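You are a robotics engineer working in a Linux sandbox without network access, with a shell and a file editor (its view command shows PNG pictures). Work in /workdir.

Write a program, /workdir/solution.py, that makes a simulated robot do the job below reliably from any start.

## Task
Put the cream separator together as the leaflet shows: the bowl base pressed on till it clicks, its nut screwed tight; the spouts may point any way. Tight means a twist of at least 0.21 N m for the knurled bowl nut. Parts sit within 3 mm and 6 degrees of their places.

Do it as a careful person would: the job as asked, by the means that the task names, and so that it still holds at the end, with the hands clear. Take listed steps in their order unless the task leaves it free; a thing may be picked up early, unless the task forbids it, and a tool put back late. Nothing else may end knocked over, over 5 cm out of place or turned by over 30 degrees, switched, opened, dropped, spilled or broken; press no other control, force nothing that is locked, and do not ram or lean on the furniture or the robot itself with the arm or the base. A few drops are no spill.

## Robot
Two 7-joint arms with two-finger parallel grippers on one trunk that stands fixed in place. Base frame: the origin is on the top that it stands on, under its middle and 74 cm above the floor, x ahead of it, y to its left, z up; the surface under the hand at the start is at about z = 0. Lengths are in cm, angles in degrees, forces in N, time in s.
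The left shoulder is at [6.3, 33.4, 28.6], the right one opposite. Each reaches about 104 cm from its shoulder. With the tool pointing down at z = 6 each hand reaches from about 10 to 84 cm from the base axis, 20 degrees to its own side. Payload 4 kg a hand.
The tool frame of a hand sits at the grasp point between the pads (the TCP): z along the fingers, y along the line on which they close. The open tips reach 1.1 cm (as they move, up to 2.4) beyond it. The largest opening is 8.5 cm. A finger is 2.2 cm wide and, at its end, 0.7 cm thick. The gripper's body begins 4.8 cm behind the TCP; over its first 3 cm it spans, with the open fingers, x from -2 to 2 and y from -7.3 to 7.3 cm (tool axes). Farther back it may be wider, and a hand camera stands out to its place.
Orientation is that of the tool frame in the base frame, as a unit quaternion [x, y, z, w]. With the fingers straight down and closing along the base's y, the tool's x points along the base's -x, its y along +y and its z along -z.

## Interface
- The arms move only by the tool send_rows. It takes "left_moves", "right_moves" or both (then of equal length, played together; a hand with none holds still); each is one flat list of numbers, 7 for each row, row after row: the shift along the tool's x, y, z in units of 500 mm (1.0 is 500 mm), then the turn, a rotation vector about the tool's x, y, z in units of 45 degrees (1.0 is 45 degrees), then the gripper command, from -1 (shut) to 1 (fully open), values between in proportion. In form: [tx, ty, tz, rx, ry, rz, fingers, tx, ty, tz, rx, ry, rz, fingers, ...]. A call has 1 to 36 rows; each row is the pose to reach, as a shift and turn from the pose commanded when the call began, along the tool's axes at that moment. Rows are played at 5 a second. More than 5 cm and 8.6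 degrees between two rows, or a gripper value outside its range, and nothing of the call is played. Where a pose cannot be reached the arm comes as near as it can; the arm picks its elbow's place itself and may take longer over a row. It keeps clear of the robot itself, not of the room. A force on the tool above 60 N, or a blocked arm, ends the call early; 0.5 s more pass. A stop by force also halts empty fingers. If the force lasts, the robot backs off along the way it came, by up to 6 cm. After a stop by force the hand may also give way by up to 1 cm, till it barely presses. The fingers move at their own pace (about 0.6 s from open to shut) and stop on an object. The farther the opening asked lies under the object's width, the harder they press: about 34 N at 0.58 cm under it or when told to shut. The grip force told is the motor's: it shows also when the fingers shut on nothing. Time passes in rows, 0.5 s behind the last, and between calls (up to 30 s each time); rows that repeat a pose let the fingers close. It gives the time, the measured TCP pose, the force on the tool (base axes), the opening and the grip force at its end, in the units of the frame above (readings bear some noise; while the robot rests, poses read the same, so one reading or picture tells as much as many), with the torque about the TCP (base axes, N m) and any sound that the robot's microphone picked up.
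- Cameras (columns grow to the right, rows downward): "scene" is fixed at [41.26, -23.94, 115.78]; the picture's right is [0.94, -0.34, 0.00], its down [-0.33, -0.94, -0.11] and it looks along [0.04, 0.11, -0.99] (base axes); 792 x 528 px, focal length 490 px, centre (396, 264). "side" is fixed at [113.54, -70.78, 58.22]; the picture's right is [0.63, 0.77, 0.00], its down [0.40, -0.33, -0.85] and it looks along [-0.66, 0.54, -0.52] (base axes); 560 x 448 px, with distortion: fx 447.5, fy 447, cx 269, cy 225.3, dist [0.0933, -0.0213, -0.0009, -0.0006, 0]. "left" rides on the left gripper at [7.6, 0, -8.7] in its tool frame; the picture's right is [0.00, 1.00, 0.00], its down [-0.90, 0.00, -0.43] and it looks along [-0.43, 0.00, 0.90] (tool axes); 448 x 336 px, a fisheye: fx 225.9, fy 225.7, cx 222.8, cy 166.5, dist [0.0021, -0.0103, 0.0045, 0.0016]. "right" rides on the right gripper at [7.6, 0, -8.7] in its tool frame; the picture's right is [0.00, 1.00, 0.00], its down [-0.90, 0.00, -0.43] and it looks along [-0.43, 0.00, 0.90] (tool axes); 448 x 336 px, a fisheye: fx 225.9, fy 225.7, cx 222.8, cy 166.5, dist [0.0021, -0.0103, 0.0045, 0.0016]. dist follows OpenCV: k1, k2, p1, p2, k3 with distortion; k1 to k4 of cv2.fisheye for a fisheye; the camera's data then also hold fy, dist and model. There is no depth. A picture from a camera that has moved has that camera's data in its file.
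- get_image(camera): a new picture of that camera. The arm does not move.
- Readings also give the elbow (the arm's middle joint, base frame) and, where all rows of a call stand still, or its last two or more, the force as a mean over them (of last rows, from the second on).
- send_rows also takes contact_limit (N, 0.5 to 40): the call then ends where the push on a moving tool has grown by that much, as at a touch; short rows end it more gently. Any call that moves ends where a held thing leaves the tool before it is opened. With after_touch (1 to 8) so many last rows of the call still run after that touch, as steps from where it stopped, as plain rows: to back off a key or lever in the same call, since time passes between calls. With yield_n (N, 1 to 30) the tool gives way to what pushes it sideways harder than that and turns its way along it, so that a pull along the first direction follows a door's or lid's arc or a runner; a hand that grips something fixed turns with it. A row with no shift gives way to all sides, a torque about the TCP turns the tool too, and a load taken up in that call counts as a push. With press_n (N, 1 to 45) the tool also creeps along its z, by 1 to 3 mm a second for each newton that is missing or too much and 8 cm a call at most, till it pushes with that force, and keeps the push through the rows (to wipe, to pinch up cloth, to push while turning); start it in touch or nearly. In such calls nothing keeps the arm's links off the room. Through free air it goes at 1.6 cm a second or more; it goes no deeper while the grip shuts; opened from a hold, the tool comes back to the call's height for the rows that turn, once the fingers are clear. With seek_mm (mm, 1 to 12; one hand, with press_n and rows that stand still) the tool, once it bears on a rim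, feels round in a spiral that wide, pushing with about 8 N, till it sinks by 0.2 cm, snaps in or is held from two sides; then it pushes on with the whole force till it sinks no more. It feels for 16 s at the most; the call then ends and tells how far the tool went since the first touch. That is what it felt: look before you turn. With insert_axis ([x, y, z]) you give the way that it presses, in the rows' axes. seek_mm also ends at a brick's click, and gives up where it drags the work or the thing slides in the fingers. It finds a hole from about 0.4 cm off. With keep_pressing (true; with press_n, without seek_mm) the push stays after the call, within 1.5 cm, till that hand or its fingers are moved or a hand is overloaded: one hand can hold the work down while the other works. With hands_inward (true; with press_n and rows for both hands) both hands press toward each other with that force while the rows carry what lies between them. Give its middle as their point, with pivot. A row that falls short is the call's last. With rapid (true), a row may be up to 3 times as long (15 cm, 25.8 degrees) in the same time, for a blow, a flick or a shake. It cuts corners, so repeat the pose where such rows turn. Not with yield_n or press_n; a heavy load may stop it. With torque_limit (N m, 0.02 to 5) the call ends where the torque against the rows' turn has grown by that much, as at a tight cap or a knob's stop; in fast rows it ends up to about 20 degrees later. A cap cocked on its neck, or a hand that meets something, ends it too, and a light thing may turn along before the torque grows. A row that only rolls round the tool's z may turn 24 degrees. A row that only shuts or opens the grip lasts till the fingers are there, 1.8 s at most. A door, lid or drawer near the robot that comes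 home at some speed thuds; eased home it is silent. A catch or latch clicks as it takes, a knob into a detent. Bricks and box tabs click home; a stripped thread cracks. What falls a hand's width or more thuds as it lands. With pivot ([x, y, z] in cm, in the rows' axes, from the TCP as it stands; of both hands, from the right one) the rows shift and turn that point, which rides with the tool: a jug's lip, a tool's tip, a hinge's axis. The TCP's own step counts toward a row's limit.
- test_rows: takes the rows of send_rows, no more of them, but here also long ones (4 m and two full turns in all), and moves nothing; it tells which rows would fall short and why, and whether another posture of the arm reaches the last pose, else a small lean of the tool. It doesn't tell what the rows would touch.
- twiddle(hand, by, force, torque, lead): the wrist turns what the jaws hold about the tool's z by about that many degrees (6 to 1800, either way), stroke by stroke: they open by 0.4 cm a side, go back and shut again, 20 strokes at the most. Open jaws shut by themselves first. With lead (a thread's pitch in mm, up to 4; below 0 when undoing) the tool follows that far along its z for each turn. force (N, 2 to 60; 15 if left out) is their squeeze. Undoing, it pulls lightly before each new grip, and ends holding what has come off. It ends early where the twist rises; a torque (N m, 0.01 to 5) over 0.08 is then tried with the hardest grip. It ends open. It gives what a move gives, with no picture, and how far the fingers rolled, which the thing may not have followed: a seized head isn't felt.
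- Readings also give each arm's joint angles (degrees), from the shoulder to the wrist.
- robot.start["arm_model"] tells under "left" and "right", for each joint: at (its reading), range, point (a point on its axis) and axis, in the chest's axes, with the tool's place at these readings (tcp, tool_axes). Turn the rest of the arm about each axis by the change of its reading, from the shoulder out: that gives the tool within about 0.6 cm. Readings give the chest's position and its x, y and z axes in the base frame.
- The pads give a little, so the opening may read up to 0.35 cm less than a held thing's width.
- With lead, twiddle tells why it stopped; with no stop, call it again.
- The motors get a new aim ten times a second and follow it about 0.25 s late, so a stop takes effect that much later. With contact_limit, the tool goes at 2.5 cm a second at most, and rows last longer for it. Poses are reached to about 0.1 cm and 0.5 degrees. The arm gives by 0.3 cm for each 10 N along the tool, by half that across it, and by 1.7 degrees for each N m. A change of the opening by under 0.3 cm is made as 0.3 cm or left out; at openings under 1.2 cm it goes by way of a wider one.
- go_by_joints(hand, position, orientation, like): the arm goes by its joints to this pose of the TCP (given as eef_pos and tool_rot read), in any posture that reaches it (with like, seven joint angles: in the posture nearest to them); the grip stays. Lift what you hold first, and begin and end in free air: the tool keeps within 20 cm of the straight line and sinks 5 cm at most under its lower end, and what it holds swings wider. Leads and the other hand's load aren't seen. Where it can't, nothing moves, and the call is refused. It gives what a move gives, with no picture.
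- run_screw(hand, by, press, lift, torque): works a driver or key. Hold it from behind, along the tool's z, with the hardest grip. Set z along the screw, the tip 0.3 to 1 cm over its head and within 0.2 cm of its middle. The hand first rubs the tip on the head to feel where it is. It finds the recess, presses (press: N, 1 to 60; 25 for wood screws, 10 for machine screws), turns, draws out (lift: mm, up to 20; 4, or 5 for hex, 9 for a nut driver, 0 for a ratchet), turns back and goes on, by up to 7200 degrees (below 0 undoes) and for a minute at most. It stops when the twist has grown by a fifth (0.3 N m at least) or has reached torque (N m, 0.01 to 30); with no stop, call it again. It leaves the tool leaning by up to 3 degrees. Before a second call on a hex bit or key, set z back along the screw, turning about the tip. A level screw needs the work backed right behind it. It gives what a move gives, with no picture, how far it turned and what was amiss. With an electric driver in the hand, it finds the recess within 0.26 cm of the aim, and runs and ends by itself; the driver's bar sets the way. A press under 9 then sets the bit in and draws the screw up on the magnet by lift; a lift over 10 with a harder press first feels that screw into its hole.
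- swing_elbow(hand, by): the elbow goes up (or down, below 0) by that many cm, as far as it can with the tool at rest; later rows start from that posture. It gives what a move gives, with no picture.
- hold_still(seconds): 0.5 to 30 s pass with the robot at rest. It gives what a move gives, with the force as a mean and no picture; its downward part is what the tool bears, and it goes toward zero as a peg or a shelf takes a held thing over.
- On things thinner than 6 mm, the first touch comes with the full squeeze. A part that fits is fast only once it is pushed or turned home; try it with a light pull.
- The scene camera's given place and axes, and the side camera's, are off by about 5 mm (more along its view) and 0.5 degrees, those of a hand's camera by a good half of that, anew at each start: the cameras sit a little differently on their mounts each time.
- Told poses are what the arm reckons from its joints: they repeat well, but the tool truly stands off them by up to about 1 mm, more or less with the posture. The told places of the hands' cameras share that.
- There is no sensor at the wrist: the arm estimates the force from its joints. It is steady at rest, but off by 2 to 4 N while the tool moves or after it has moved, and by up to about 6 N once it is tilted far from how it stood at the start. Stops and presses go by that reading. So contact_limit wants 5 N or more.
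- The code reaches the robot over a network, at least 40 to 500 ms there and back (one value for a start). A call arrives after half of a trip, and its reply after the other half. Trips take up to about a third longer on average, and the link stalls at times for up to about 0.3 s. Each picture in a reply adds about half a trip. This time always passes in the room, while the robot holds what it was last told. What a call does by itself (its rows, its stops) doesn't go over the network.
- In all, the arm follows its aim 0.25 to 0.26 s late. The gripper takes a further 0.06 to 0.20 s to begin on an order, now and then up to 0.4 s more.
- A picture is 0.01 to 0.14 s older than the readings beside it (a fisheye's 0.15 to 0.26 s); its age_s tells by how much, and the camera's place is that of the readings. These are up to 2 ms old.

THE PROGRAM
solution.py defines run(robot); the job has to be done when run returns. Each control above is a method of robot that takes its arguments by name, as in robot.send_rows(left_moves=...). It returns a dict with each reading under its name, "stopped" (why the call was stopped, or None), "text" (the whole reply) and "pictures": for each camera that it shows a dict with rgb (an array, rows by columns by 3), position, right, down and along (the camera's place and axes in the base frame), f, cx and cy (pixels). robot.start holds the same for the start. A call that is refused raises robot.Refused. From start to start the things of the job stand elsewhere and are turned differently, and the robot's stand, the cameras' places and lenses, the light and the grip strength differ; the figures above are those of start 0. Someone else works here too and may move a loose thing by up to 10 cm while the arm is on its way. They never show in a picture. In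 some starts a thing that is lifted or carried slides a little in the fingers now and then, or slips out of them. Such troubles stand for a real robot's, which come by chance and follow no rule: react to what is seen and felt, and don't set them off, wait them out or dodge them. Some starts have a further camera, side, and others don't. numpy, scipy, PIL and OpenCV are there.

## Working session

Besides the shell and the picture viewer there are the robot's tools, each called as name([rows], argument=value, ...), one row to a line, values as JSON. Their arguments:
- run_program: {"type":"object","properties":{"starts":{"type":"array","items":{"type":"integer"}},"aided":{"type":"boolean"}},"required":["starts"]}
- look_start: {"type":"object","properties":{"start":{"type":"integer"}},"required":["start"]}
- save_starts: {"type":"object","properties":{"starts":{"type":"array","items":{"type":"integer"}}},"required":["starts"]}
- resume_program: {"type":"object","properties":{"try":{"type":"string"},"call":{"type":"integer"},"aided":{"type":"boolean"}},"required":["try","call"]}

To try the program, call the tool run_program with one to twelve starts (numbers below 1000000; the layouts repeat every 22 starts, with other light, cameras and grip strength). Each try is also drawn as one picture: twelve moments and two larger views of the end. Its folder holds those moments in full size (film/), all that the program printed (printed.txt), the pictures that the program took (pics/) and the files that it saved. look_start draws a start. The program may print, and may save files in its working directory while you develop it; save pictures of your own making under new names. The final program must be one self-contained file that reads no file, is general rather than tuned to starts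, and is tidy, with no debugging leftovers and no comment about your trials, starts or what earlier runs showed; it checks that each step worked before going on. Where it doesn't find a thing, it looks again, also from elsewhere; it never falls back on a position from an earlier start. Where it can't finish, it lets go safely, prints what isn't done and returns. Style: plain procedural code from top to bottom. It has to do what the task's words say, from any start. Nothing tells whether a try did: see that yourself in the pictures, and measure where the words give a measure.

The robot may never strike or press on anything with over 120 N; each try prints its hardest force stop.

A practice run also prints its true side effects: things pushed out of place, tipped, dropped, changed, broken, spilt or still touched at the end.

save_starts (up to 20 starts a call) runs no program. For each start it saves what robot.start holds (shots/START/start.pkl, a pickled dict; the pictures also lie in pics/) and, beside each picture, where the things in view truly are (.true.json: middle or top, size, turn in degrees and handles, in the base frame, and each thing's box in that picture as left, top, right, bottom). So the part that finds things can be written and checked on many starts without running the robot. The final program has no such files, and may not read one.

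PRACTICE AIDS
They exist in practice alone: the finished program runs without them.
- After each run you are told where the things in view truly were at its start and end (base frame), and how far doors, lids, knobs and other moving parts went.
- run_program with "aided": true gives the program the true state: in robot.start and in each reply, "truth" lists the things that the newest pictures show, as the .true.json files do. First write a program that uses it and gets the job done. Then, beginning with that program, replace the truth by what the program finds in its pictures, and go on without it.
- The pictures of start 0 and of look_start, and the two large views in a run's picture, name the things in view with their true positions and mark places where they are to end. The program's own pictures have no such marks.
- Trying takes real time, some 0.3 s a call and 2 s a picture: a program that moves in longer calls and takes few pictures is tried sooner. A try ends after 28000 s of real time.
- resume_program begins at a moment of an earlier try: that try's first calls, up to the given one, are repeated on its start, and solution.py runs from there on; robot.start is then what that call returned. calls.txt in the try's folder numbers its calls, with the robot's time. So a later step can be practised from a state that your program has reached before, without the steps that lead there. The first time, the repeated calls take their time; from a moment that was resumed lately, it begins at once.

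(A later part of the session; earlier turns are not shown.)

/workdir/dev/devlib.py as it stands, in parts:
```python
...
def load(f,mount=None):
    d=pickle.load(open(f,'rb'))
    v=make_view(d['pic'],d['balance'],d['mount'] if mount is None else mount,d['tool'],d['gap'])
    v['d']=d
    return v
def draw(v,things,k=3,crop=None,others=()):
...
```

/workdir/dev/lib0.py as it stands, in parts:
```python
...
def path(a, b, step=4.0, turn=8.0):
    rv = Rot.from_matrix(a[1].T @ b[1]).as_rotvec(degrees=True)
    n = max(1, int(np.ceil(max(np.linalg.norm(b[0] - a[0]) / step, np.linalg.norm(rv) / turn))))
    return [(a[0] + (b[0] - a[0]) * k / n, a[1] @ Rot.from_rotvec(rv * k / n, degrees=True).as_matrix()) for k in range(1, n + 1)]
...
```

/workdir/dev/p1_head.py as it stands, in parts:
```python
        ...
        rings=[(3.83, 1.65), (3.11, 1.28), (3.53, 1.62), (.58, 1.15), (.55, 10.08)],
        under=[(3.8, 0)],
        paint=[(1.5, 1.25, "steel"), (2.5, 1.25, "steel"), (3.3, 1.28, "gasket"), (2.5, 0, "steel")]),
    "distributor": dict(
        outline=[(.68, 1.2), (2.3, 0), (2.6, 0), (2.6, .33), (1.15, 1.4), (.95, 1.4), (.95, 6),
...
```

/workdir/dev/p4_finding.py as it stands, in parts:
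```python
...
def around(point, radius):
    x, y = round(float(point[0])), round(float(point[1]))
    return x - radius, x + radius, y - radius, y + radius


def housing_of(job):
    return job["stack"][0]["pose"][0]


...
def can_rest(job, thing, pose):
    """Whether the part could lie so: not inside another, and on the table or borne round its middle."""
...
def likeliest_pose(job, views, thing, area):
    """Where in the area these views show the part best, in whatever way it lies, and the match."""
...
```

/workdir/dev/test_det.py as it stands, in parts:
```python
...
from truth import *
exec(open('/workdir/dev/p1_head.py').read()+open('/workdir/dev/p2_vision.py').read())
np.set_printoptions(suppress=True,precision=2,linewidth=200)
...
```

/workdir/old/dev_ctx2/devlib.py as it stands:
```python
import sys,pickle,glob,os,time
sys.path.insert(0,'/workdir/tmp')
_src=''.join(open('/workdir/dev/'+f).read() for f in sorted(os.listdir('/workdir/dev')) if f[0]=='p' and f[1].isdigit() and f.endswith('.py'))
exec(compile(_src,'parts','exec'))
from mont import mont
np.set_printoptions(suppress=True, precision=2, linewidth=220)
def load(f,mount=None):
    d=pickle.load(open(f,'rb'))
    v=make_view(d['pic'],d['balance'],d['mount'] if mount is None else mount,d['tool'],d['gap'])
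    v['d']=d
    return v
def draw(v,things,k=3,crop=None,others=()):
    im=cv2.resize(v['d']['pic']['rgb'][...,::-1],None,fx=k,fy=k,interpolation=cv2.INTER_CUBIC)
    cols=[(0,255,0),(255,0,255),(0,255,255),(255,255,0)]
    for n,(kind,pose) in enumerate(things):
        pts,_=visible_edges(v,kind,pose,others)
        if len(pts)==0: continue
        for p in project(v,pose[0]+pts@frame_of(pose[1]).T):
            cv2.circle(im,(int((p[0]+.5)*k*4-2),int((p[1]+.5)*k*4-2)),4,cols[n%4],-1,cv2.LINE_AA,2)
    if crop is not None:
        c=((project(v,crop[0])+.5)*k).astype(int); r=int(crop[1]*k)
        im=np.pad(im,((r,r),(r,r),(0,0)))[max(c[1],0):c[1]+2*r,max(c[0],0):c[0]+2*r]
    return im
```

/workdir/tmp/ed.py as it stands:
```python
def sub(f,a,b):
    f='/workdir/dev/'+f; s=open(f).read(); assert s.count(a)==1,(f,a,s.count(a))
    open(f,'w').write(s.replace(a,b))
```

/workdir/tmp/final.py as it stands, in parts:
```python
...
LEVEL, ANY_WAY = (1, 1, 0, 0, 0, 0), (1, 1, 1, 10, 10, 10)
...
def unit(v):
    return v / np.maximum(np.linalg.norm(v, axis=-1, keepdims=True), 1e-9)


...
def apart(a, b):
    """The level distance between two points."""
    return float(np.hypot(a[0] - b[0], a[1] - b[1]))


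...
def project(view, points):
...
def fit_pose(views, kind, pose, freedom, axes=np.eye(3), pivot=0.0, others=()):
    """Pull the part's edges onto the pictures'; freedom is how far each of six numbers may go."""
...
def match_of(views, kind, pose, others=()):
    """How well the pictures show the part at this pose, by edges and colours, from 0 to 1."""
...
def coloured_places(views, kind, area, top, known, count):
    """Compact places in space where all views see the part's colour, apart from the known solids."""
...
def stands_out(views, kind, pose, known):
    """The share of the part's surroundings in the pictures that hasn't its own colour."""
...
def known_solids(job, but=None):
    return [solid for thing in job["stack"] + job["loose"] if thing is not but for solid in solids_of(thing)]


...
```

```bash
cd /workdir && cat tmp/lg.sh; for s in 145 146 147 149; do echo "=== $s"; grep -v "^  #" runs/024_start$s/log.txt | sed -n '/== fit base 0/,$p' | cut -c1-210 | sed 's/array//g' | head -24; done
```

```text
#!/bin/sh
# compact log view
grep -v "^TEST\|^{'" | sed "s/array//g; s/ T \[[^]]*\]//; s/  */ /g; s/stopped in row \([0-9]*\) ([a-z]* hand): /row\1 /; s/; the commanded pose is now the measured one//" | cut -c1-${1:-190}
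=== 145
== fit base 0
plan base right [-21.45   0.     0.  ]  5.9
spot base [ 31.31 -43.52   0.  ] [(([ 31.38, -43.69,   0.  ]), 0.86)]
plan base right [-21.71   0.     0.  ]  5.9
spot base [ 31.38 -43.69   0.  ] [(([ 31.41, -43.66,   0.  ]), 0.83)]
   true in tool bowl distributor [9.84 6.88 4.9 ] tilt 0 [38.0, -53.7, 3.0]
gripped base [ 31.41 -43.66   0.  ] [ 31.35 -43.7    0.  ] [0. 0. 1.] 0.92 gap 1.36
FORCED DROP base row 5
== fit base 1
likeliest base [(([ 28.12, -39.16,   6.19]), ([-0.14, -0.84, -0.53]), 0.5), (([ 40.99, -30.12,   6.45]), ([0., 0., 1.]), 0.0), (([ 40.5 , -30.3 ,  14.39]), ([-0.14,  0.38, -0.91]),
likeliest base [(([ 21.55, -45.9 ,   8.63]), ([-0.8 , -0.21, -0.56]), 0.34), (([ 25.36, -42.28,  12.07]), ([ 0.38,  0.12, -0.92]), 0.24), (([ 40.99, -30.12,   6.45]), ([0., 0., 1.]
likeliest base [(([ 10.78, -32.32,   5.57]), ([-0.73, -0.42, -0.54]), 0.55), (([ 12.32, -32.5 ,   9.38]), ([-0.34, -0.02, -0.94]), 0.51), (([ 27.5 , -39.45,   5.21]), ([-0.12, -0.8
  SHORT right [ -6.91 -36.4   20.    13.01  15.     0.  ]
  SHORT right [ 11.97 -22.05  20.    13.01  -9.96 -11.21]
  SHORT right [ 16.35 -41.02  20.    13.01  -9.96  11.21]
likeliest base [(([  5.3 , -29.6 ,   8.69]), ([ 0.26, -0.41, -0.88]), 0.28), (([ 40.99, -30.12,   6.45]), ([0., 0., 1.]), 0.0), (([ 13.74, -39.55,   8.25]), ([-0.03,  0.01, -1.  ])
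  SHORT right [ 44.76 -57.86  39.   -32.     0.     0.  ]
  SHORT right [ 44.76 -57.86  39.   -32.     0.     0.  ]
  SHORT right [ 44.76 -57.86  39.   -32.     0.     0.  ]
REFUSED {'hand': 'right', 'like': [65.03634869196868, -24.05416162513893, 0.0, 125.72325054516925, 0.0, 78.33091107996968, 62.41833901048949], 'position': [14.3, -19.09, 24.13], 'orientation': [0.44392764569014
  SHORT right [ 36.45 -49.83  32.   -28.04   0.     0.  ]
  SHORT right [ 50.3  -49.35  32.   -28.04   0.     0.  ]
  SHORT right [ 43.79 -61.58  32.   -28.04   0.     0.  ]
likeliest base [(([ 16.51, -52.45,   3.4 ]), ([ 0.35, -0.89,  0.29]), 0.47), (([ 40.99, -30.12,   6.45]), ([0., 0., 1.]), 0.0), (([ 26.14, -39.25,   4.67]), ([ 0.65, -0.31, -0.69])
=== 146
== fit base 0
plan base right [-20.08   0.     0.  ]  5.9
spot base [ 33.78 -43.7    0.  ] [(([ 33.74, -43.96,   0.  ]), 0.81)]
plan base right [-20.58   0.     0.  ]  5.9
spot base [ 33.74 -43.96   0.  ] [(([ 33.75, -43.94,   0.  ]), 0.83)]
   true in tool bowl distributor [5.31 7.66 4.91] tilt 0 [36.1, -53.0, 3.0]
gripped base [ 33.75 -43.94   0.  ] [ 33.72 -43.99   0.  ] [0. 0. 1.] 0.9 gap 1.41
FORCED DROP base row 5
== fit base 1
likeliest base [(([ 22.74, -51.15,   9.12]), ([ 0.44, -0.01, -0.9 ]), 0.43), (([ 41.03, -30.05,   6.45]), ([0., 0., 1.]), 0.0), (([ 44.41, -27.57,  14.03]), ([-0.74, -0.38, -0.56])
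likeliest base [(([ 15.48, -51.67,   9.47]), ([ 0.46,  0.01, -0.89]), 0.21), (([ 41.03, -30.05,   6.45]), ([0., 0., 1.]), 0.0), (([ 19.51, -51.64,   4.06]), ([ 0.89, -0.04, -0.45])
likeliest base [(([ 13.53, -32.32,  11.24]), ([-0.49, -0.02, -0.87]), 0.53), (([ 41.03, -30.05,   6.45]), ([0., 0., 1.]), 0.0), (([ 18.39, -42.48,  11.18]), ([-0.83, -0.45, -0.32])
  SHORT right [ 11.44 -32.65  20.     9.22 -30.     0.  ]
likeliest base [(([  9.7 , -32.68,   9.07]), ([-0.51,  0.18, -0.84]), 0.26), (([ 41.03, -30.05,   6.45]), ([0., 0., 1.]), 0.0), (([ 12.8 , -43.86,   7.55]), ([-0.17,  0.33, -0.93])
likeliest base [(([ 19.09, -47.36,  11.39]), ([-0.4 , -0.02, -0.92]), 0.42), (([ 23.94, -75.17,   4.84]), ([-0.94, -0.34,  0.04]), 0.29), (([ 41.03, -30.05,   6.45]), ([0., 0., 1.]
likeliest base [(([ 41.03, -30.05,   6.45]), ([0., 0., 1.]), 0.0), (([ 17.74, -51.46,   9.29]), ([-0.12, -0.1 , -0.99]), 0.0), (([ 20.64, -51.98,   4.76]), ([ 0.8 ,  0.02, -0.59]),
likeliest base [(([ 8.61, -1.19,  9.95]), ([-0.1 ,  0.1 , -0.99]), 0.35), (([ 41.03, -30.05,   6.45]), ([0., 0., 1.]), 0.0), (([14.24, 25.96, 11.15]), ([-0.53,  0.39, -0.75]), 0.0)
LOST base
END housing 0 cpu 378 rss 338
=== 147
== fit base 0
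plan base left [-30.22   0.     0.  ]  5.9
spot base [31.93 17.27  0.  ] [(([31.93, 17.26,  0.  ]), 0.84)]
plan base left [-30.25   0.     0.  ]  5.9
spot base [31.93 17.26  0.  ] [(([31.5 , 17.89,  0.  ]), 0.07), (([37.13, 15.23,  0.  ]), 0.8), (([31.  , 37.23,  0.  ]), 0.26)]
plan base left [-28.86   0.     0.  ]  5.9
spot base [37.13 15.23  0.  ] [(([37.13, 15.23,  0.  ]), 0.84)]
   true in tool tap plug [ 8.57 -4.14  2.81] tilt 0 [46.7, 14.7, 5.1]
gripped base [37.13 15.23  0.  ] [37.16 15.25  0.  ] [0. 0. 1.] 0.91 gap 1.4
FORCED DROP base row 4
== fit base 1
likeliest base [(([27.18, 19.74,  9.35]), ([-0.63,  0.02, -0.78]), 0.36), (([40.92, 30.11,  6.45]), ([0., 0., 1.]), 0.0), (([29.61,  9.91,  7.57]), ([-0.95, -0.24,  0.21]), 0.0)]
likeliest base [(([35.66, 15.67,  3.75]), ([-0.26, -0.96, -0.07]), 0.41), (([26.94, 19.97, 11.58]), ([-0.43,  0.11, -0.9 ]), 0.36), (([36.47, 17.64,  5.17]), ([-0.33, -0.82, -0.47]
likeliest base [(([37.16, 16.9 ,  5.22]), ([-0.45, -0.74, -0.5 ]), 0.54), (([27.73, 15.75,  9.8 ]), ([-0.68,  0.15, -0.71]), 0.43), (([ 24.89, -12.46,   6.5 ]), ([-0.33, -0.73, -0.
likeliest base [(([40.92, 30.11,  6.45]), ([0., 0., 1.]), 0.0), (([33.41, 18.  , 12.14]), ([ 0.51, -0.17, -0.84]), 0.0), (([46.39,  8.36,  5.32]), ([-0.16,  0.4 , -0.9 ]), 0.0)]
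likeliest base [(([64.37, 50.67, 10.26]), ([ 0.37, -0.49, -0.79]), 0.28), (([62.27, 41.02,  8.73]), ([ 0.82, -0.21, -0.54]), 0.27), (([40.92, 30.11,  6.45]), ([0., 0., 1.]), 0.0)]
LOST base
END housing 0 cpu 328 rss 335
=== 149
== fit base 0
plan base right [-21.11   0.     0.  ]  5.9
spot base [ 32.69 -43.88   0.  ] [(([ 32.44, -44.03,   0.  ]), 0.8)]
plan base right [-21.58   0.     0.  ]  5.9
spot base [ 32.44 -44.03   0.  ] [(([ 32.45, -44.03,   0.  ]), 0.8)]
   true in tool bowl distributor [ 2.79 11.55  4.92] tilt 0 [30.8, -55.8, 3.0]
gripped base [ 32.45 -44.03   0.  ] [ 32.45 -44.04   0.  ] [0. 0. 1.] 0.88 gap 1.36
FORCED DROP base row 5
== fit base 1
likeliest base [(([ 24.47, -44.59,   8.62]), ([-0.28, -0.44, -0.85]), 0.43), (([ 41.01, -30.07,   6.45]), ([0., 0., 1.]), 0.0), (([ 39.25, -28.9 ,  13.3 ]), ([ 0.55, -0.61, -0.57])
likeliest base [(([ 15.3 , -48.12,  10.77]), ([-0.4 ,  0.27, -0.88]), 0.08), (([ 41.01, -30.07,   6.45]), ([0., 0., 1.]), 0.0), (([ 23.33, -36.91,   7.28]), ([ 0.1 , -0.57, -0.82])
likeliest base [(([ 25.33, -40.17,   9.72]), ([-0.1 ,  0.37, -0.92]), 0.32), (([ 20.63, -57.03,  10.03]), ([-0.28, -0.53, -0.8 ]), 0.27), (([ 41.01, -30.07,   6.45]), ([0., 0., 1.]
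likeliest base [(([ 65.73, -54.94,  11.39]), ([ 0.18,  0.44, -0.88]), 0.26), (([ 66.05, -45.5 ,   9.42]), ([ 0.69,  0.26, -0.68]), 0.22), (([ 41.01, -30.07,   6.45]), ([0., 0., 1.]
likeliest base [(([ 25.52, -33.98,   9.24]), ([-0.18, -0.35, -0.92]), 0.57), (([ 6.56, -3.42,  6.32]), ([-0.48,  0.85, -0.19]), 0.42), (([63.49, -8.49, 11.45]), ([ 0.32, -0.42, -0.
likeliest base [(([ 23.88, -35.9 ,   7.16]), ([ 0.09, -0.79, -0.61]), 0.34), (([ 41.01, -30.07,   6.45]), ([0., 0., 1.]), 0.0), (([ 38.59, -35.34,  12.27]), ([ 0.64,  0.75, -0.18])
LOST base
END housing 0 cpu 332 rss 338
```

```bash
cd /workdir && ls runs/024_start145/*.pkl | head -50 | tr '\n' ' '; cat > tmp/t34.py <<'EOF'
exec(open('/workdir/dev/devlib.py').read())
ims=[]
for s in (145,146,147,149):
    fs=sorted(glob.glob('/workdir/runs/024_start%d/v*_base.pkl'%s))
    n=[i for i,f in enumerate(fs) if pickle.load(open(f,'rb'))['gap']<2][0]
    for f in fs[n+1:n+4]:
        ims.append(pickle.load(open(f,'rb'))['pic']['rgb'][...,::-1])
cv2.imwrite('/workdir/tmp/a.png',np.vstack([np.hstack(ims[i:i+3]) for i in range(0,12,3)]))
EOF
python3 tmp/t34.py; grep -A6 "gripped base" runs/024_start145/log.txt | tmp/lg.sh 200
```

```text
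runs/024_start145/v004_scene_cal.pkl runs/024_start145/v006_left_cal.pkl runs/024_start145/v008_left_cal.pkl runs/024_start145/v010_left_cal.pkl runs/024_start145/v012_left_cal.pkl runs/024_start145/v014_left_cal.pkl runs/024_start145/v016_left_cal.pkl runs/024_start145/v019_right_cal.pkl runs/024_start145/v021_right_cal.pkl runs/024_start145/v023_right_cal.pkl runs/024_start145/v025_right_cal.pkl runs/024_start145/v027_right_cal.pkl runs/024_start145/v029_right_cal.pkl runs/024_start145/v031_right_cal.pkl runs/024_start145/v033_right_cal.pkl runs/024_start145/v035_right_cal.pkl runs/024_start145/v037_right_cal.pkl runs/024_start145/v039_right_cal.pkl runs/024_start145/v041_right_cal.pkl runs/024_start145/v043_right_base.pkl runs/024_start145/v045_right_base.pkl runs/024_start145/v050_right_base.pkl runs/024_start145/v058_right_base.pkl runs/024_start145/v060_right_base.pkl runs/024_start145/v062_right_base.pkl runs/024_start145/v064_right_base.pkl runs/024_start145/v066_right_base.pkl runs/024_start145/v068_right_base.pkl runs/024_start145/v070_right_base.pkl runs/024_start145/v072_right_base.pkl runs/024_start145/v074_right_base.pkl runs/024_start145/v078_right_base.pkl runs/024_start145/v080_right_base.pkl runs/024_start145/v083_right_base.pkl runs/024_start145/v088_right_base.pkl runs/024_start145/v090_right_base.pkl runs/024_start145/v092_right_base.pkl runs/024_start145/v099_right_base.pkl runs/024_start145/v101_right_base.pkl runs/024_start145/v103_right_base.pkl runs/024_start145/v105_right_base.pkl runs/024_start145/v107_right_base.pkl runs/024_start145/v109_right_base.pkl runs/024_start145/v111_scene_end.pkl gripped base [ 31.41 -43.66 0. ] [ 31.35 -43.7 0. ] [0. 0. 1.] 0.92 gap 1.36
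 #51 t=155.7 r [ 31.44 -43.66 10.41 -21.9 -0.02 0.11] F [-0.7, -0.5, -2.8] gap 1.36 35.9 J [-57 23 -43 133 29 33 -30] 
FORCED DROP base row 5
 #53 t=159.6 r [ 41.06 -30.03 19.65 5.27 -0.23 0.01] F [0.3, -1.0, -0.1] gap 0.0 28.4 J [-38 24 -57 112 23 57 -24] 
 #54 t=161.1 r [ 41.07 -30.03 19.65 5.27 -0.23 0.01] F [0.2, -1.0, -0.1] gap 2.8 0.0 J [-38 24 -57 112 23 57 -24] 
 #55 t=162.1 r [ 41.04 -30.05 22.69 5.27 -0.11 0.01] F [-1.9, 0.2, -0.5] gap 2.8 0.1 J [-41 21 -60 108 21 62 -22] 
 #56 t=163.0 r [ 41.04 -30.04 22.68 5.27 -0.23 0.01] F [-1.9, 0.2, -0.4] gap 2.8 0.1 J [-41 21 -60 108 21 62 -22] 
```

View /workdir/tmp/a.png

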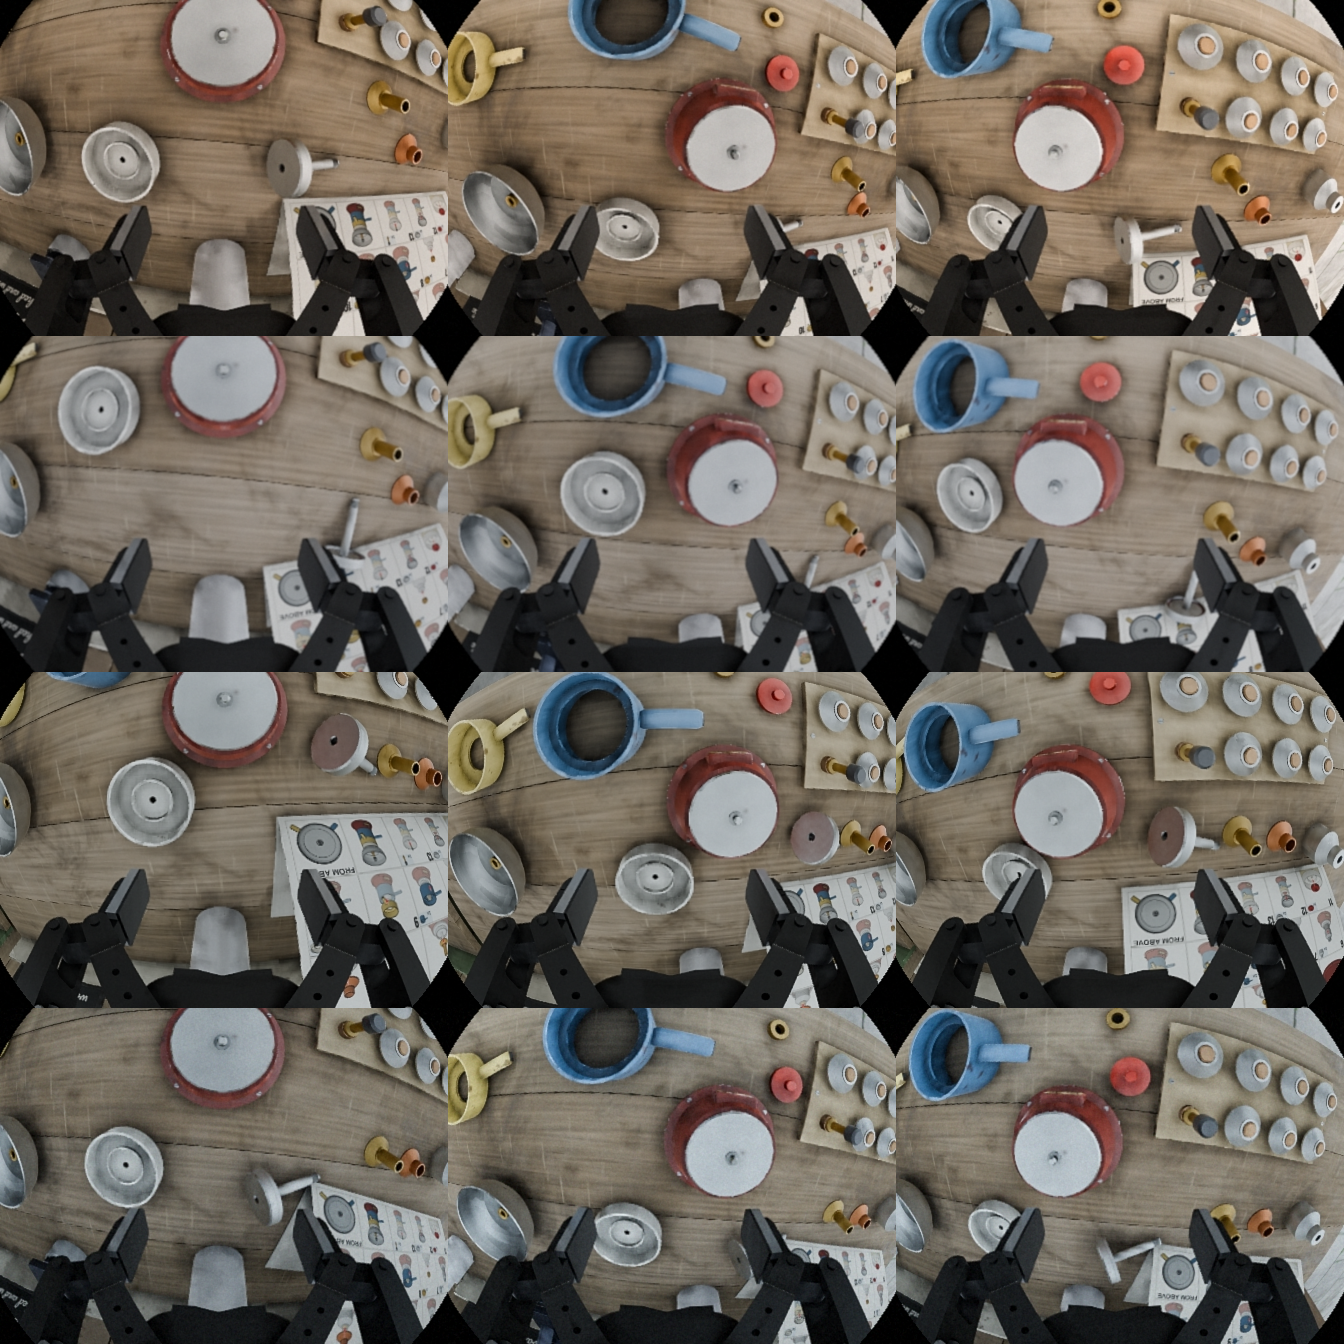

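```bash
cd /workdir && cat tmp/t32.py; python3 tmp/t32.py 2>&1 | tail -40 | cut -c1-220
```

```text
import glob,re,collections
carries=collections.Counter(); lost=collections.Counter(); slides=collections.defaultdict(list)
for f in sorted(glob.glob('runs/0*/log.txt')):
    L=open(f).read().split('\n'); kind=None; forced=any('FORCED' in l for l in L)
    if not any(l.startswith('gripped') for l in L): continue
    for i,l in enumerate(L):
        if l.startswith('== fit'): kind=' '.join(l.split()[2:-1])
        if l.startswith('gripped'): carries[kind]+=1; g=i
        if 'left the tool' in l and not L[i-1].startswith('FORCED'):
            lost[kind]+=1; print(f[5:-8],kind,re.sub(r'\s+',' ',l)[:55], l[l.rindex('['):][:50], '| call after grip', sum(x.startswith('  #') for x in L[g:i+1]))
        if l.startswith('hold') and not forced and 'shift' in l:
            n=[float(x) for x in re.findall(r'-?\d+\.\d*',l[l.index('shift'):])]
            if n[2]>.3 and n[-1]>.45: slides[kind].append(n[2])
for k in carries: print(k,carries[k],'lost',lost[k],'slides',slides[k])
013_start2 None  #47 t=105.4 r [ 20.39 -30.45 19.43 12.41 -19.6 -0.3 ]  ['stopped in row 4 (right hand): the held thing le | call after grip 2
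017_start2 hood  #301 t=537.7 r [ 34.32 -44.58 11.34 -16.1 0.15 -0.21]  ['stopped in row 7 (right hand): the held thing le | call after grip 2
017_start3 nut  #370 t=859.4 l [ 40.97 19.82 20.47 -24.94 -7.84 4.62]  ['stopped in row 4 (left hand): the held thing lef | call after grip 1
017_start9 base  #52 t=123.4 r [ 45.88 -20.75 18.05 17.72 0.3 -0.28] F  ['stopped in row 5 (right hand): the held thing le | call after grip 2
018_start15 necked disc  #243 t=528.1 l [ 33.48 -3.47 6.75 -53.49 -0.26 -0. ] F ['stopped in row 1 (left hand): the held thing lef | call after grip 2
018_start15 hood  #282 t=599.8 l [ 36.62 8.35 11.33 -33.46 0.18 -0.19] F ['stopped in row 8 (left hand): the held thing lef | call after grip 2
018_start15 tap plug  #458 t=1089.9 l [ 46.87 14.67 11.54 -24.6 0.11 0.02] F ['stopped in row 1 (left hand): the held thing lef | call after grip 2
018_start16 disc  #142 t=258.6 r [ 47.62 -41.57 12.25 -23.07 -0.09 -0.14 ['stopped in row 7 (right hand): the held thing le | call after grip 2
018_start20 skim spout  #465 t=869.2 r [ 41.45 -24.7 27.51 -4.7 0.22 0.24] F [ ['stopped in row 12 (right hand): the held thing l | call after grip 2
020_start102 tank  #395 t=911.2 r [32.3 -9.98 18.52 38.54 0.08 0.22] F [0 ['stopped in row 8 (right hand): the held thing le | call after grip 2
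020_start104 necked disc  #252 t=509.9 r [ 37.37 -43.32 13.22 -16.21 0.26 -0.19] ['stopped in row 9 (right hand): the held thing le | call after grip 2
020_start104 necked disc  #268 t=531.7 r [ 36.6 -47.13 6.79 -23.65 0.09 0.14] F  ['stopped in row 4 (right hand): the held thing le | call after grip 1
020_start107 distributor  #73 t=172.6 r [ 46.08 -21.44 23.28 17.02 0.05 -0.47] F ['heard: thud', 'stopped in row 8 (right hand): th | call after grip 2
022_start121 tank  #399 t=813.5 r [ 24.59 -11.91 22.23 40.35 0.23 0.28] F ['heard: thud', 'stopped in row 10 (right hand): t | call after grip 2
022_start122 hood  #269 t=489.7 r [ 57.93 -32.53 11.24 5.39 0.2 -0.58] F  ['stopped in row 6 (right hand): the held thing le | call after grip 2
022_start122 tank  #424 t=902.3 l [ 10.17 13.25 5.95 -79.18 -7.97 0.1 ] F ['stopped in row 4 (left hand): the held thing lef | call after grip 1
None 186 lost 1 slides []
base 53 lost 1 slides [1.9]
distributor 45 lost 1 slides []
disc 326 lost 1 slides [0.47, 0.99, 1.4, 1.45, 0.32]
necked disc 44 lost 3 slides [0.46, 0.42]
hood 44 lost 3 slides []
nut 51 lost 1 slides [0.38]
skim spout 56 lost 1 slides [0.74]
cream spout 55 lost 0 slides []
float chamber 52 lost 0 slides [0.57]
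float 53 lost 0 slides []
tank 55 lost 3 slides []
tap plug 57 lost 1 slides [0.51]
```

```bash
cd /workdir && cat > tmp/t35.py <<'EOF'
exec(open('/workdir/dev/devlib.py').read())
def log(*a): print(*a)
def views_of(s,k=0):
    fs=sorted(glob.glob('/workdir/runs/024_start%d/v*_base.pkl'%s))
    n=[i for i,f in enumerate(fs) if pickle.load(open(f,'rb'))['gap']<2][0]
    return [load(f) for f in fs[n+1+3*k:n+4+3*k]]
def tri(vs,px):
    def res(x): return np.concatenate([project(v,x)-p for v,p in zip(vs,px) if p is not None])
    return least_squares(res,np.array([30,-30*np.sign(-vs[0]['eye'][1]),3.])).x
# foot centre and stem tip pixels
PX={145:([(283,168),None,(1121-896,240)],[(337,163),(800-448,223),(1181-896,230)]),
    146:([(343,560-336),None,(1187-896,610-336)],[(357,499-336),(814-448,556-336),(1194-896,568-336)]),
    147:([(331,743-672),(811-448,838-672),(1165-896,837-672)],[(376,773-672),None,(1216-896,846-672)]),
    149:([(258,1197-1008),None,(1105-896,1263-1008)],[(318,1180-1008),None,(1158-896,1241-1008)])}
TRUE={}
if __name__=='__main__':
    ims=[]
    for s in PX:
        vs=views_of(s); a,b=tri(vs,PX[s][0]),tri(vs,PX[s][1]); pose=(a,unit(b-a))
        for _ in range(4): pose=fit_pose(vs,'base',pose,ANY_WAY,pivot=4)
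        TRUE[s]=pose
        d=vs[0]['d']; job=dict(stack=d['stack'],loose=d['loose'],pegs=d['pegs']); thing=[t for t in d['loose'] if t['kind']=='base'][0]
        known=known_solids(job,thing)
        print(s,pose,'len %.1f'%np.linalg.norm(b-a),'match',[round(match_of([v],'base',pose),2) for v in vs],round(match_of(vs,'base',pose),2),'out',round(stands_out(vs,'base',pose,known),2),can_rest(job,thing,pose),'housing',housing_of(job))
        print('   places',coloured_places(vs,'base',around(thing['pose'][0],20),9,known,7).tolist())
        ims.append(np.hstack([draw(v,[('base',pose)],3,(pose[0]+3*pose[1],50)) for v in vs]))
    pickle.dump(TRUE,open('/workdir/tmp/base_true.pkl','wb'))
    cv2.imwrite('/workdir/tmp/a.png',np.vstack(ims))
EOF
python3 tmp/t35.py
```

```text
145 (array([ 26.61, -38.91,   4.26]), array([ 0.04, -0.94, -0.33])) len 10.5 match [0.5, 0.0, 0.0] 0.52 out 0.96 True housing [ 40.99 -30.12   0.  ]
   places [[28.0, -41.0, 5.5]]
146 (array([ 17.95, -52.15,   3.23]), array([ 0.98,  0.08, -0.16])) len 10.7 match [0.31, 0.0, 0.0] 0.3 out 0.9 False housing [ 41.03 -30.05   0.  ]
   places [[26.5, -50.0, 4.0]]
147 (array([36.7 , 17.93,  3.92]), array([-0.37, -0.88, -0.3 ])) len 9.9 match [0.0, 0.0, 0.0] 0.0 out 1.0 True housing [41.01 29.89  0.  ]
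   places [[26.0, 20.0, 5.5], [27.0, 10.0, 6.5], [37.0, 15.5, 7.0], [34.0, 10.0, 1.0]]
149 (array([ 22.89, -36.63,   4.08]), array([ 0.28, -0.92, -0.28])) len 9.9 match [0.33, 0.14, 0.0] 0.29 out 0.89 True housing [ 41.01 -30.07   0.  ]
   places [[25.0, -44.5, 2.5]]
```

View /workdir/tmp/a.png

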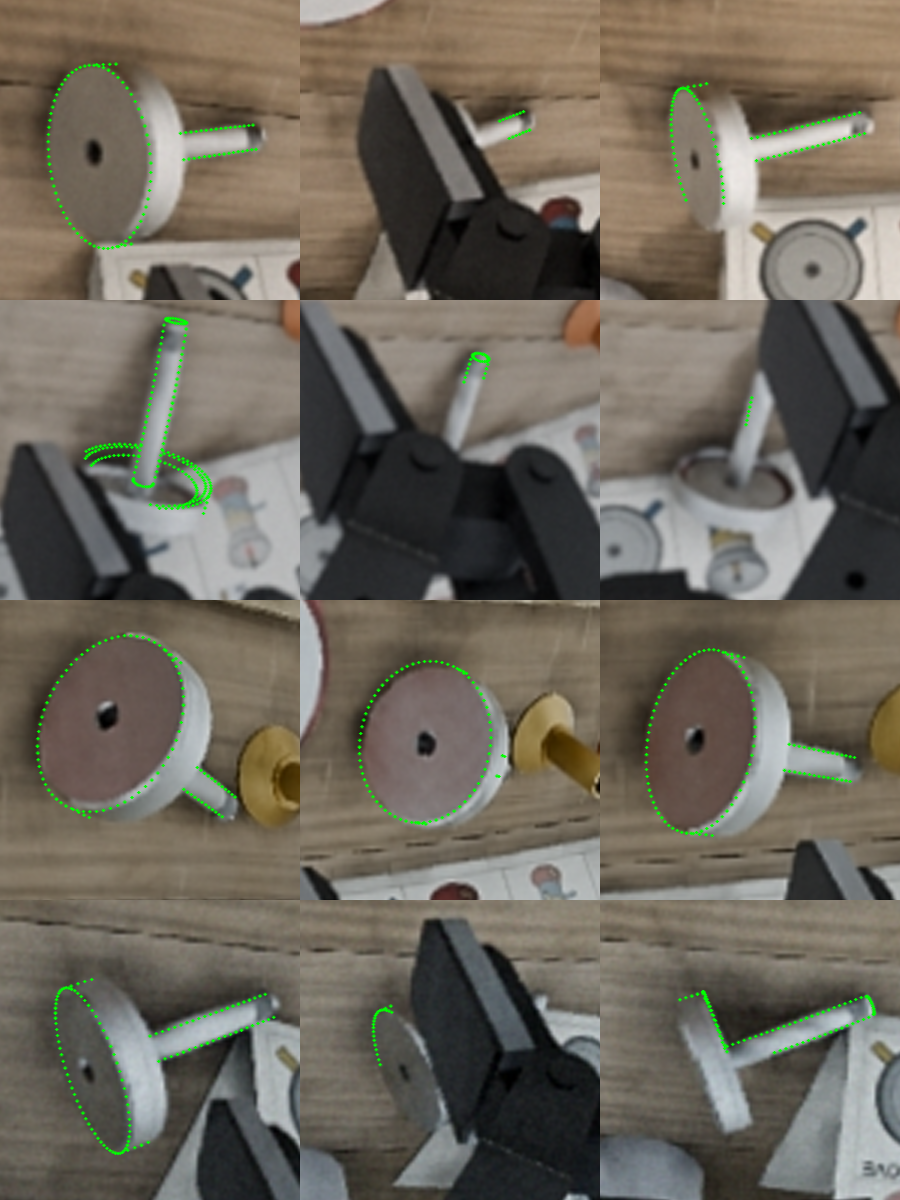

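```bash
cd /workdir && cat > tmp/e37.py <<'EOF'
import sys; sys.path.insert(0,'tmp')
from ed import sub
sub('p1_head.py', '''        under=[(3.8, 0)],
        paint=[(1.5, 1.25, "steel"), (2.5, 1.25, "steel"), (3.3, 1.28, "gasket"), (2.5, 0, "steel")]),
''', '''        under=[(3.8, 0), (3.83, 1.65), (.4, 0), (.55, 10.08)],
        paint=[(1.5, 1.25, "steel"), (2.5, 1.25, "steel"), (3.3, 1.28, "gasket"), (3.8, .8, "steel"),
               (.6, 5, "steel"), (.6, 7.5, "steel")]),
''')
EOF
python3 tmp/e37.py; python3 tmp/t35.py; cat > tmp/t36.py <<'EOF'
__name__='x'
exec(open('/workdir/tmp/t35.py').read())
TRUE=pickle.load(open('/workdir/tmp/base_true.pkl','rb'))
def log(*a): print('   ',str(a[2:]).replace('array','').replace(' ','')[:170])
for s in map(int,sys.argv[1:]):
    print(s,TRUE[s])
    for k in range(7):
        vs=views_of(s,k)
        if len(vs)<3: break
        d=vs[0]['d']; job=dict(stack=d['stack'],loose=d['loose'],pegs=d['pegs']); thing=[t for t in d['loose'] if t['kind']=='base'][0]
        c=np.mean([v['tool'][0] for v in vs],0); c[:2]+=3*(-vs[0]['tool'][1][:2,0]*-1)
        rad=20 if k==0 else 30 if c[2]>30 else 8
        if apart(c,TRUE[s][0])>rad+4: continue
        print('  k',k,c,rad,'true match %.2f'%match_of(vs,'base',fit_pose(vs,'base',TRUE[s],ANY_WAY,pivot=4)))
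        likeliest_pose(job,vs,thing,around(c,rad))
EOF
python3 tmp/t36.py 145 146 > tmp/o1.txt 2>&1 & python3 tmp/t36.py 147 149 > tmp/o2.txt 2>&1; wait; cat tmp/o1.txt tmp/o2.txt
```

```text
145 (array([ 26.68, -38.9 ,   4.23]), array([ 0.03, -0.95, -0.32])) len 10.5 match [0.72, 0.62, 0.72] 0.71 out 0.96 True housing [ 40.99 -30.12   0.  ]
   places [[28.0, -41.0, 5.5]]
146 (array([ 17.95, -52.15,   3.23]), array([ 0.98,  0.08, -0.16])) len 10.7 match [0.32, 0.0, 0.0] 0.31 out 0.9 False housing [ 41.03 -30.05   0.  ]
   places [[26.5, -50.0, 4.0]]
147 (array([36.78, 17.93,  4.05]), array([-0.38, -0.88, -0.3 ])) len 9.9 match [0.76, 0.64, 0.73] 0.72 out 1.0 True housing [41.01 29.89  0.  ]
   places [[26.0, 20.0, 5.5], [27.0, 10.0, 6.5], [37.0, 15.5, 7.0], [34.0, 10.0, 1.0]]
149 (array([ 22.85, -36.63,   4.04]), array([ 0.28, -0.92, -0.29])) len 9.9 match [0.69, 0.0, 0.78] 0.7 out 0.88 True housing [ 41.01 -30.07   0.  ]
   places [[25.0, -44.5, 2.5]]
145 (array([ 26.68, -38.9 ,   4.23]), array([ 0.03, -0.95, -0.32]))
  k 0 [ 40.98 -30.13  19.97] 20 true match 0.71
    ([(([27.23,-37.99,5.38]),([-0.03,-0.91,-0.41]),0.55),(([40.99,-30.12,6.45]),([0.,0.,1.]),0.0),(([37.88,-30.31,15.79]),([0.79,0.06,-0.61]),0.0)],)
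  k 1 [ 28.29 -39.22  19.95] 8 true match 0.78
    ([(([32.02,-41.99,4.54]),([-0.95,0.16,0.29]),0.43),(([40.99,-30.12,6.45]),([0.,0.,1.]),0.0),(([20.36,-50.37,9.4]),([-0.46,0.87,-0.16]),0.0)],)
  k 2 [ 40.99 -30.14  32.02] 30 true match 0.73
    ([(([26.9,-38.49,4.66]),([-0.04,-0.91,-0.42]),0.65),(([14.38,-34.13,9.62]),([-0.45,0.53,-0.72]),0.42),(([67.15,-51.46,4.88]),([-0.39,-0.91,-0.15]),0.38)],)
146 (array([ 17.95, -52.15,   3.23]), array([ 0.98,  0.08, -0.16]))
  k 1 [ 22.68 -51.09  19.92] 8 true match 0.23
    ([(([20.09,-49.5,3.5]),([-0.99,0.07,0.16]),0.34),(([41.03,-30.05,6.45]),([0.,0.,1.]),0.0),(([17.23,-51.51,4.69]),([0.86,0.01,-0.51]),0.0)],)
  k 2 [ 41.02 -30.06  31.98] 30 true match 0.35
    ([(([11.43,-32.13,6.33]),([-0.6,-0.52,-0.61]),0.48),(([12.92,-32.21,10.96]),([-0.19,-0.16,-0.97]),0.42),(([23.98,-62.84,3.75]),([-0.81,-0.22,0.54]),0.39)],)
  k 4 [ 44.95 -53.24  31.98] 30 true match 0.37
    ([(([19.92,-52.35,6.01]),([0.84,0.07,-0.53]),0.44),(([15.75,-44.52,6.51]),([-0.7,-0.24,-0.67]),0.41),(([41.03,-30.05,6.45]),([0.,0.,1.]),0.0)],)
  k 5 [ 20.09 -48.47  20.04] 8 true match 0.44
    ([(([28.27,-51.7,4.97]),([-0.97,-0.,-0.26]),0.44),(([16.06,-51.17,5.28]),([0.89,-0.07,-0.46]),0.35),(([41.03,-30.05,6.45]),([0.,0.,1.]),0.0)],)
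147 (array([36.78, 17.93,  4.05]), array([-0.38, -0.88, -0.3 ]))
  k 0 [40.93 30.07 20.03] 20 true match 0.71
    ([(([32.63,14.63,9.57]),([0.77,0.02,-0.63]),0.41),(([23.5,15.08,5.63]),([0.47,-0.84,0.27]),0.25),(([40.92,30.11,6.45]),([0.,0.,1.]),0.0)],)
  k 1 [41.03 29.89 31.99] 30 true match 0.77
    ([(([36.78,17.88,3.92]),([-0.38,-0.87,-0.3]),0.77),(([65.37,52.42,5.85]),([-0.15,0.93,-0.33]),0.43),(([40.92,30.11,6.45]),([0.,0.,1.]),0.0)],)
  k 2 [46.48  5.84 31.99] 30 true match 0.80
    ([(([36.86,17.98,4.26]),([-0.38,-0.86,-0.34]),0.8),(([40.92,30.11,6.45]),([0.,0.,1.]),0.0),(([66.38,1.23,8.37]),([0.,0.99,-0.13]),0.0)],)
  k 3 [37.14 16.88 19.96] 8 true match 0.79
    ([(([40.92,30.11,6.45]),([0.,0.,1.]),0.0),(([32.04,15.81,10.63]),([0.79,-0.,-0.61]),0.0),(([40.85,9.82,3.02]),([0.99,-0.1,0.04]),0.0)],)
149 (array([ 22.85, -36.63,   4.04]), array([ 0.28, -0.92, -0.29]))
  k 0 [ 41.03 -30.07  19.97] 20 true match 0.70
    ([(([18.9,-46.23,4.4]),([0.93,0.14,-0.33]),0.41),(([41.01,-30.07,6.45]),([0.,0.,1.]),0.0),(([37.65,-30.3,15.68]),([0.8,0.07,-0.6]),0.0)],)
  k 1 [ 25.05 -44.97  19.97] 8 true match 0.69
    ([(([22.41,-34.88,5.]),([0.24,-0.87,-0.43]),0.51),(([41.01,-30.07,6.45]),([0.,0.,1.]),0.0),(([26.43,-44.85,7.07]),([-0.96,-0.29,0.03]),0.0)],)
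  k 2 [ 41.01 -30.05  31.97] 30 true match 0.64
    ([(([22.76,-36.34,4.12]),([0.23,-0.9,-0.37]),0.56),(([25.02,-61.75,6.12]),([-0.95,0.14,0.27]),0.43),(([26.76,-44.39,4.79]),([-0.92,-0.08,0.38]),0.41)],)
  k 3 [ 46.1  -55.19  32.01] 30 true match 0.60
    ([(([23.34,-36.28,6.08]),([0.08,-0.78,-0.62]),0.55),(([66.64,-58.79,6.67]),([0.02,0.99,-0.11]),0.24),(([41.01,-30.07,6.45]),([0.,0.,1.]),0.0)],)
  k 5 [ 26.87 -34.03  20.02] 8 true match 0.70
    ([(([23.14,-35.69,5.4]),([0.2,-0.88,-0.43]),0.52),(([41.01,-30.07,6.45]),([0.,0.,1.]),0.0),(([45.55,-30.46,10.99]),([-0.94,0.04,-0.35]),0.0)],)
```

```bash
cd /workdir && grep -l "likeliest_pose" tmp/*.py; for f in $(grep -l "likeliest_pose" tmp/t1*.py tmp/t2*.py tmp/t3[0-3].py); do echo "--- $f"; cat $f | cut -c1-220; done | head -90; du -sh runs; df -h /workdir | tail -1
```

```text
tmp/final.py
tmp/t13.py
tmp/t36.py
tmp/t6.py
--- tmp/t13.py
exec(open('/workdir/dev/devlib.py').read())
# re-run likeliest_pose on the logged triples of views
import re
def log(*a): print('   ',' '.join(map(str,a)).replace('array','')[:260])
r=sys.argv[1]; first=int(sys.argv[2]) if len(sys.argv)>2 else 0; last=int(sys.argv[3]) if len(sys.argv)>3 else 9999
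n=0
for l in open(r+'/log.txt').read().split('\n'):
    if l.startswith('  #'): n=int(l.split()[0][1:])
    m=re.match(r'likeliest (.*?) \[',l)
    if m and first<=n<=last:
        kind=m.group(1)
        fs=[f for f in sorted(glob.glob(r+'/v*_*t_*.pkl'),key=lambda f:int(f.split('/v')[1].split('_')[0])) if int(f.split('/v')[1].split('_')[0])<=n+1][-3:]
        vs=[load(f) for f in fs]; d=vs[-1]['d']
        job=dict(stack=d['stack'],loose=d['loose'],centre=d['centre'],pegs=d['pegs'],hand=fs[-1].split('_')[-2])
        mine=[t for t in job['loose'] if t['kind']==kind]; thing=max(mine,key=lambda t:bool(t.get('dropped')))
        point=np.mean([v['tool'][0] for v in vs],0); point+=3*vs[0]['tool'][1][:,0]
        print(n,kind,'at',point,'was',l[10+len(kind):].replace('array','')[:70])
        t0=time.time(); likeliest_pose(job,vs,thing,around(point,20 if point[2]<28 else 30)); print('    %.0f s'%(time.time()-t0))
7.1G	runs
/dev/vda        252G  8.8G   73G  11% /
```

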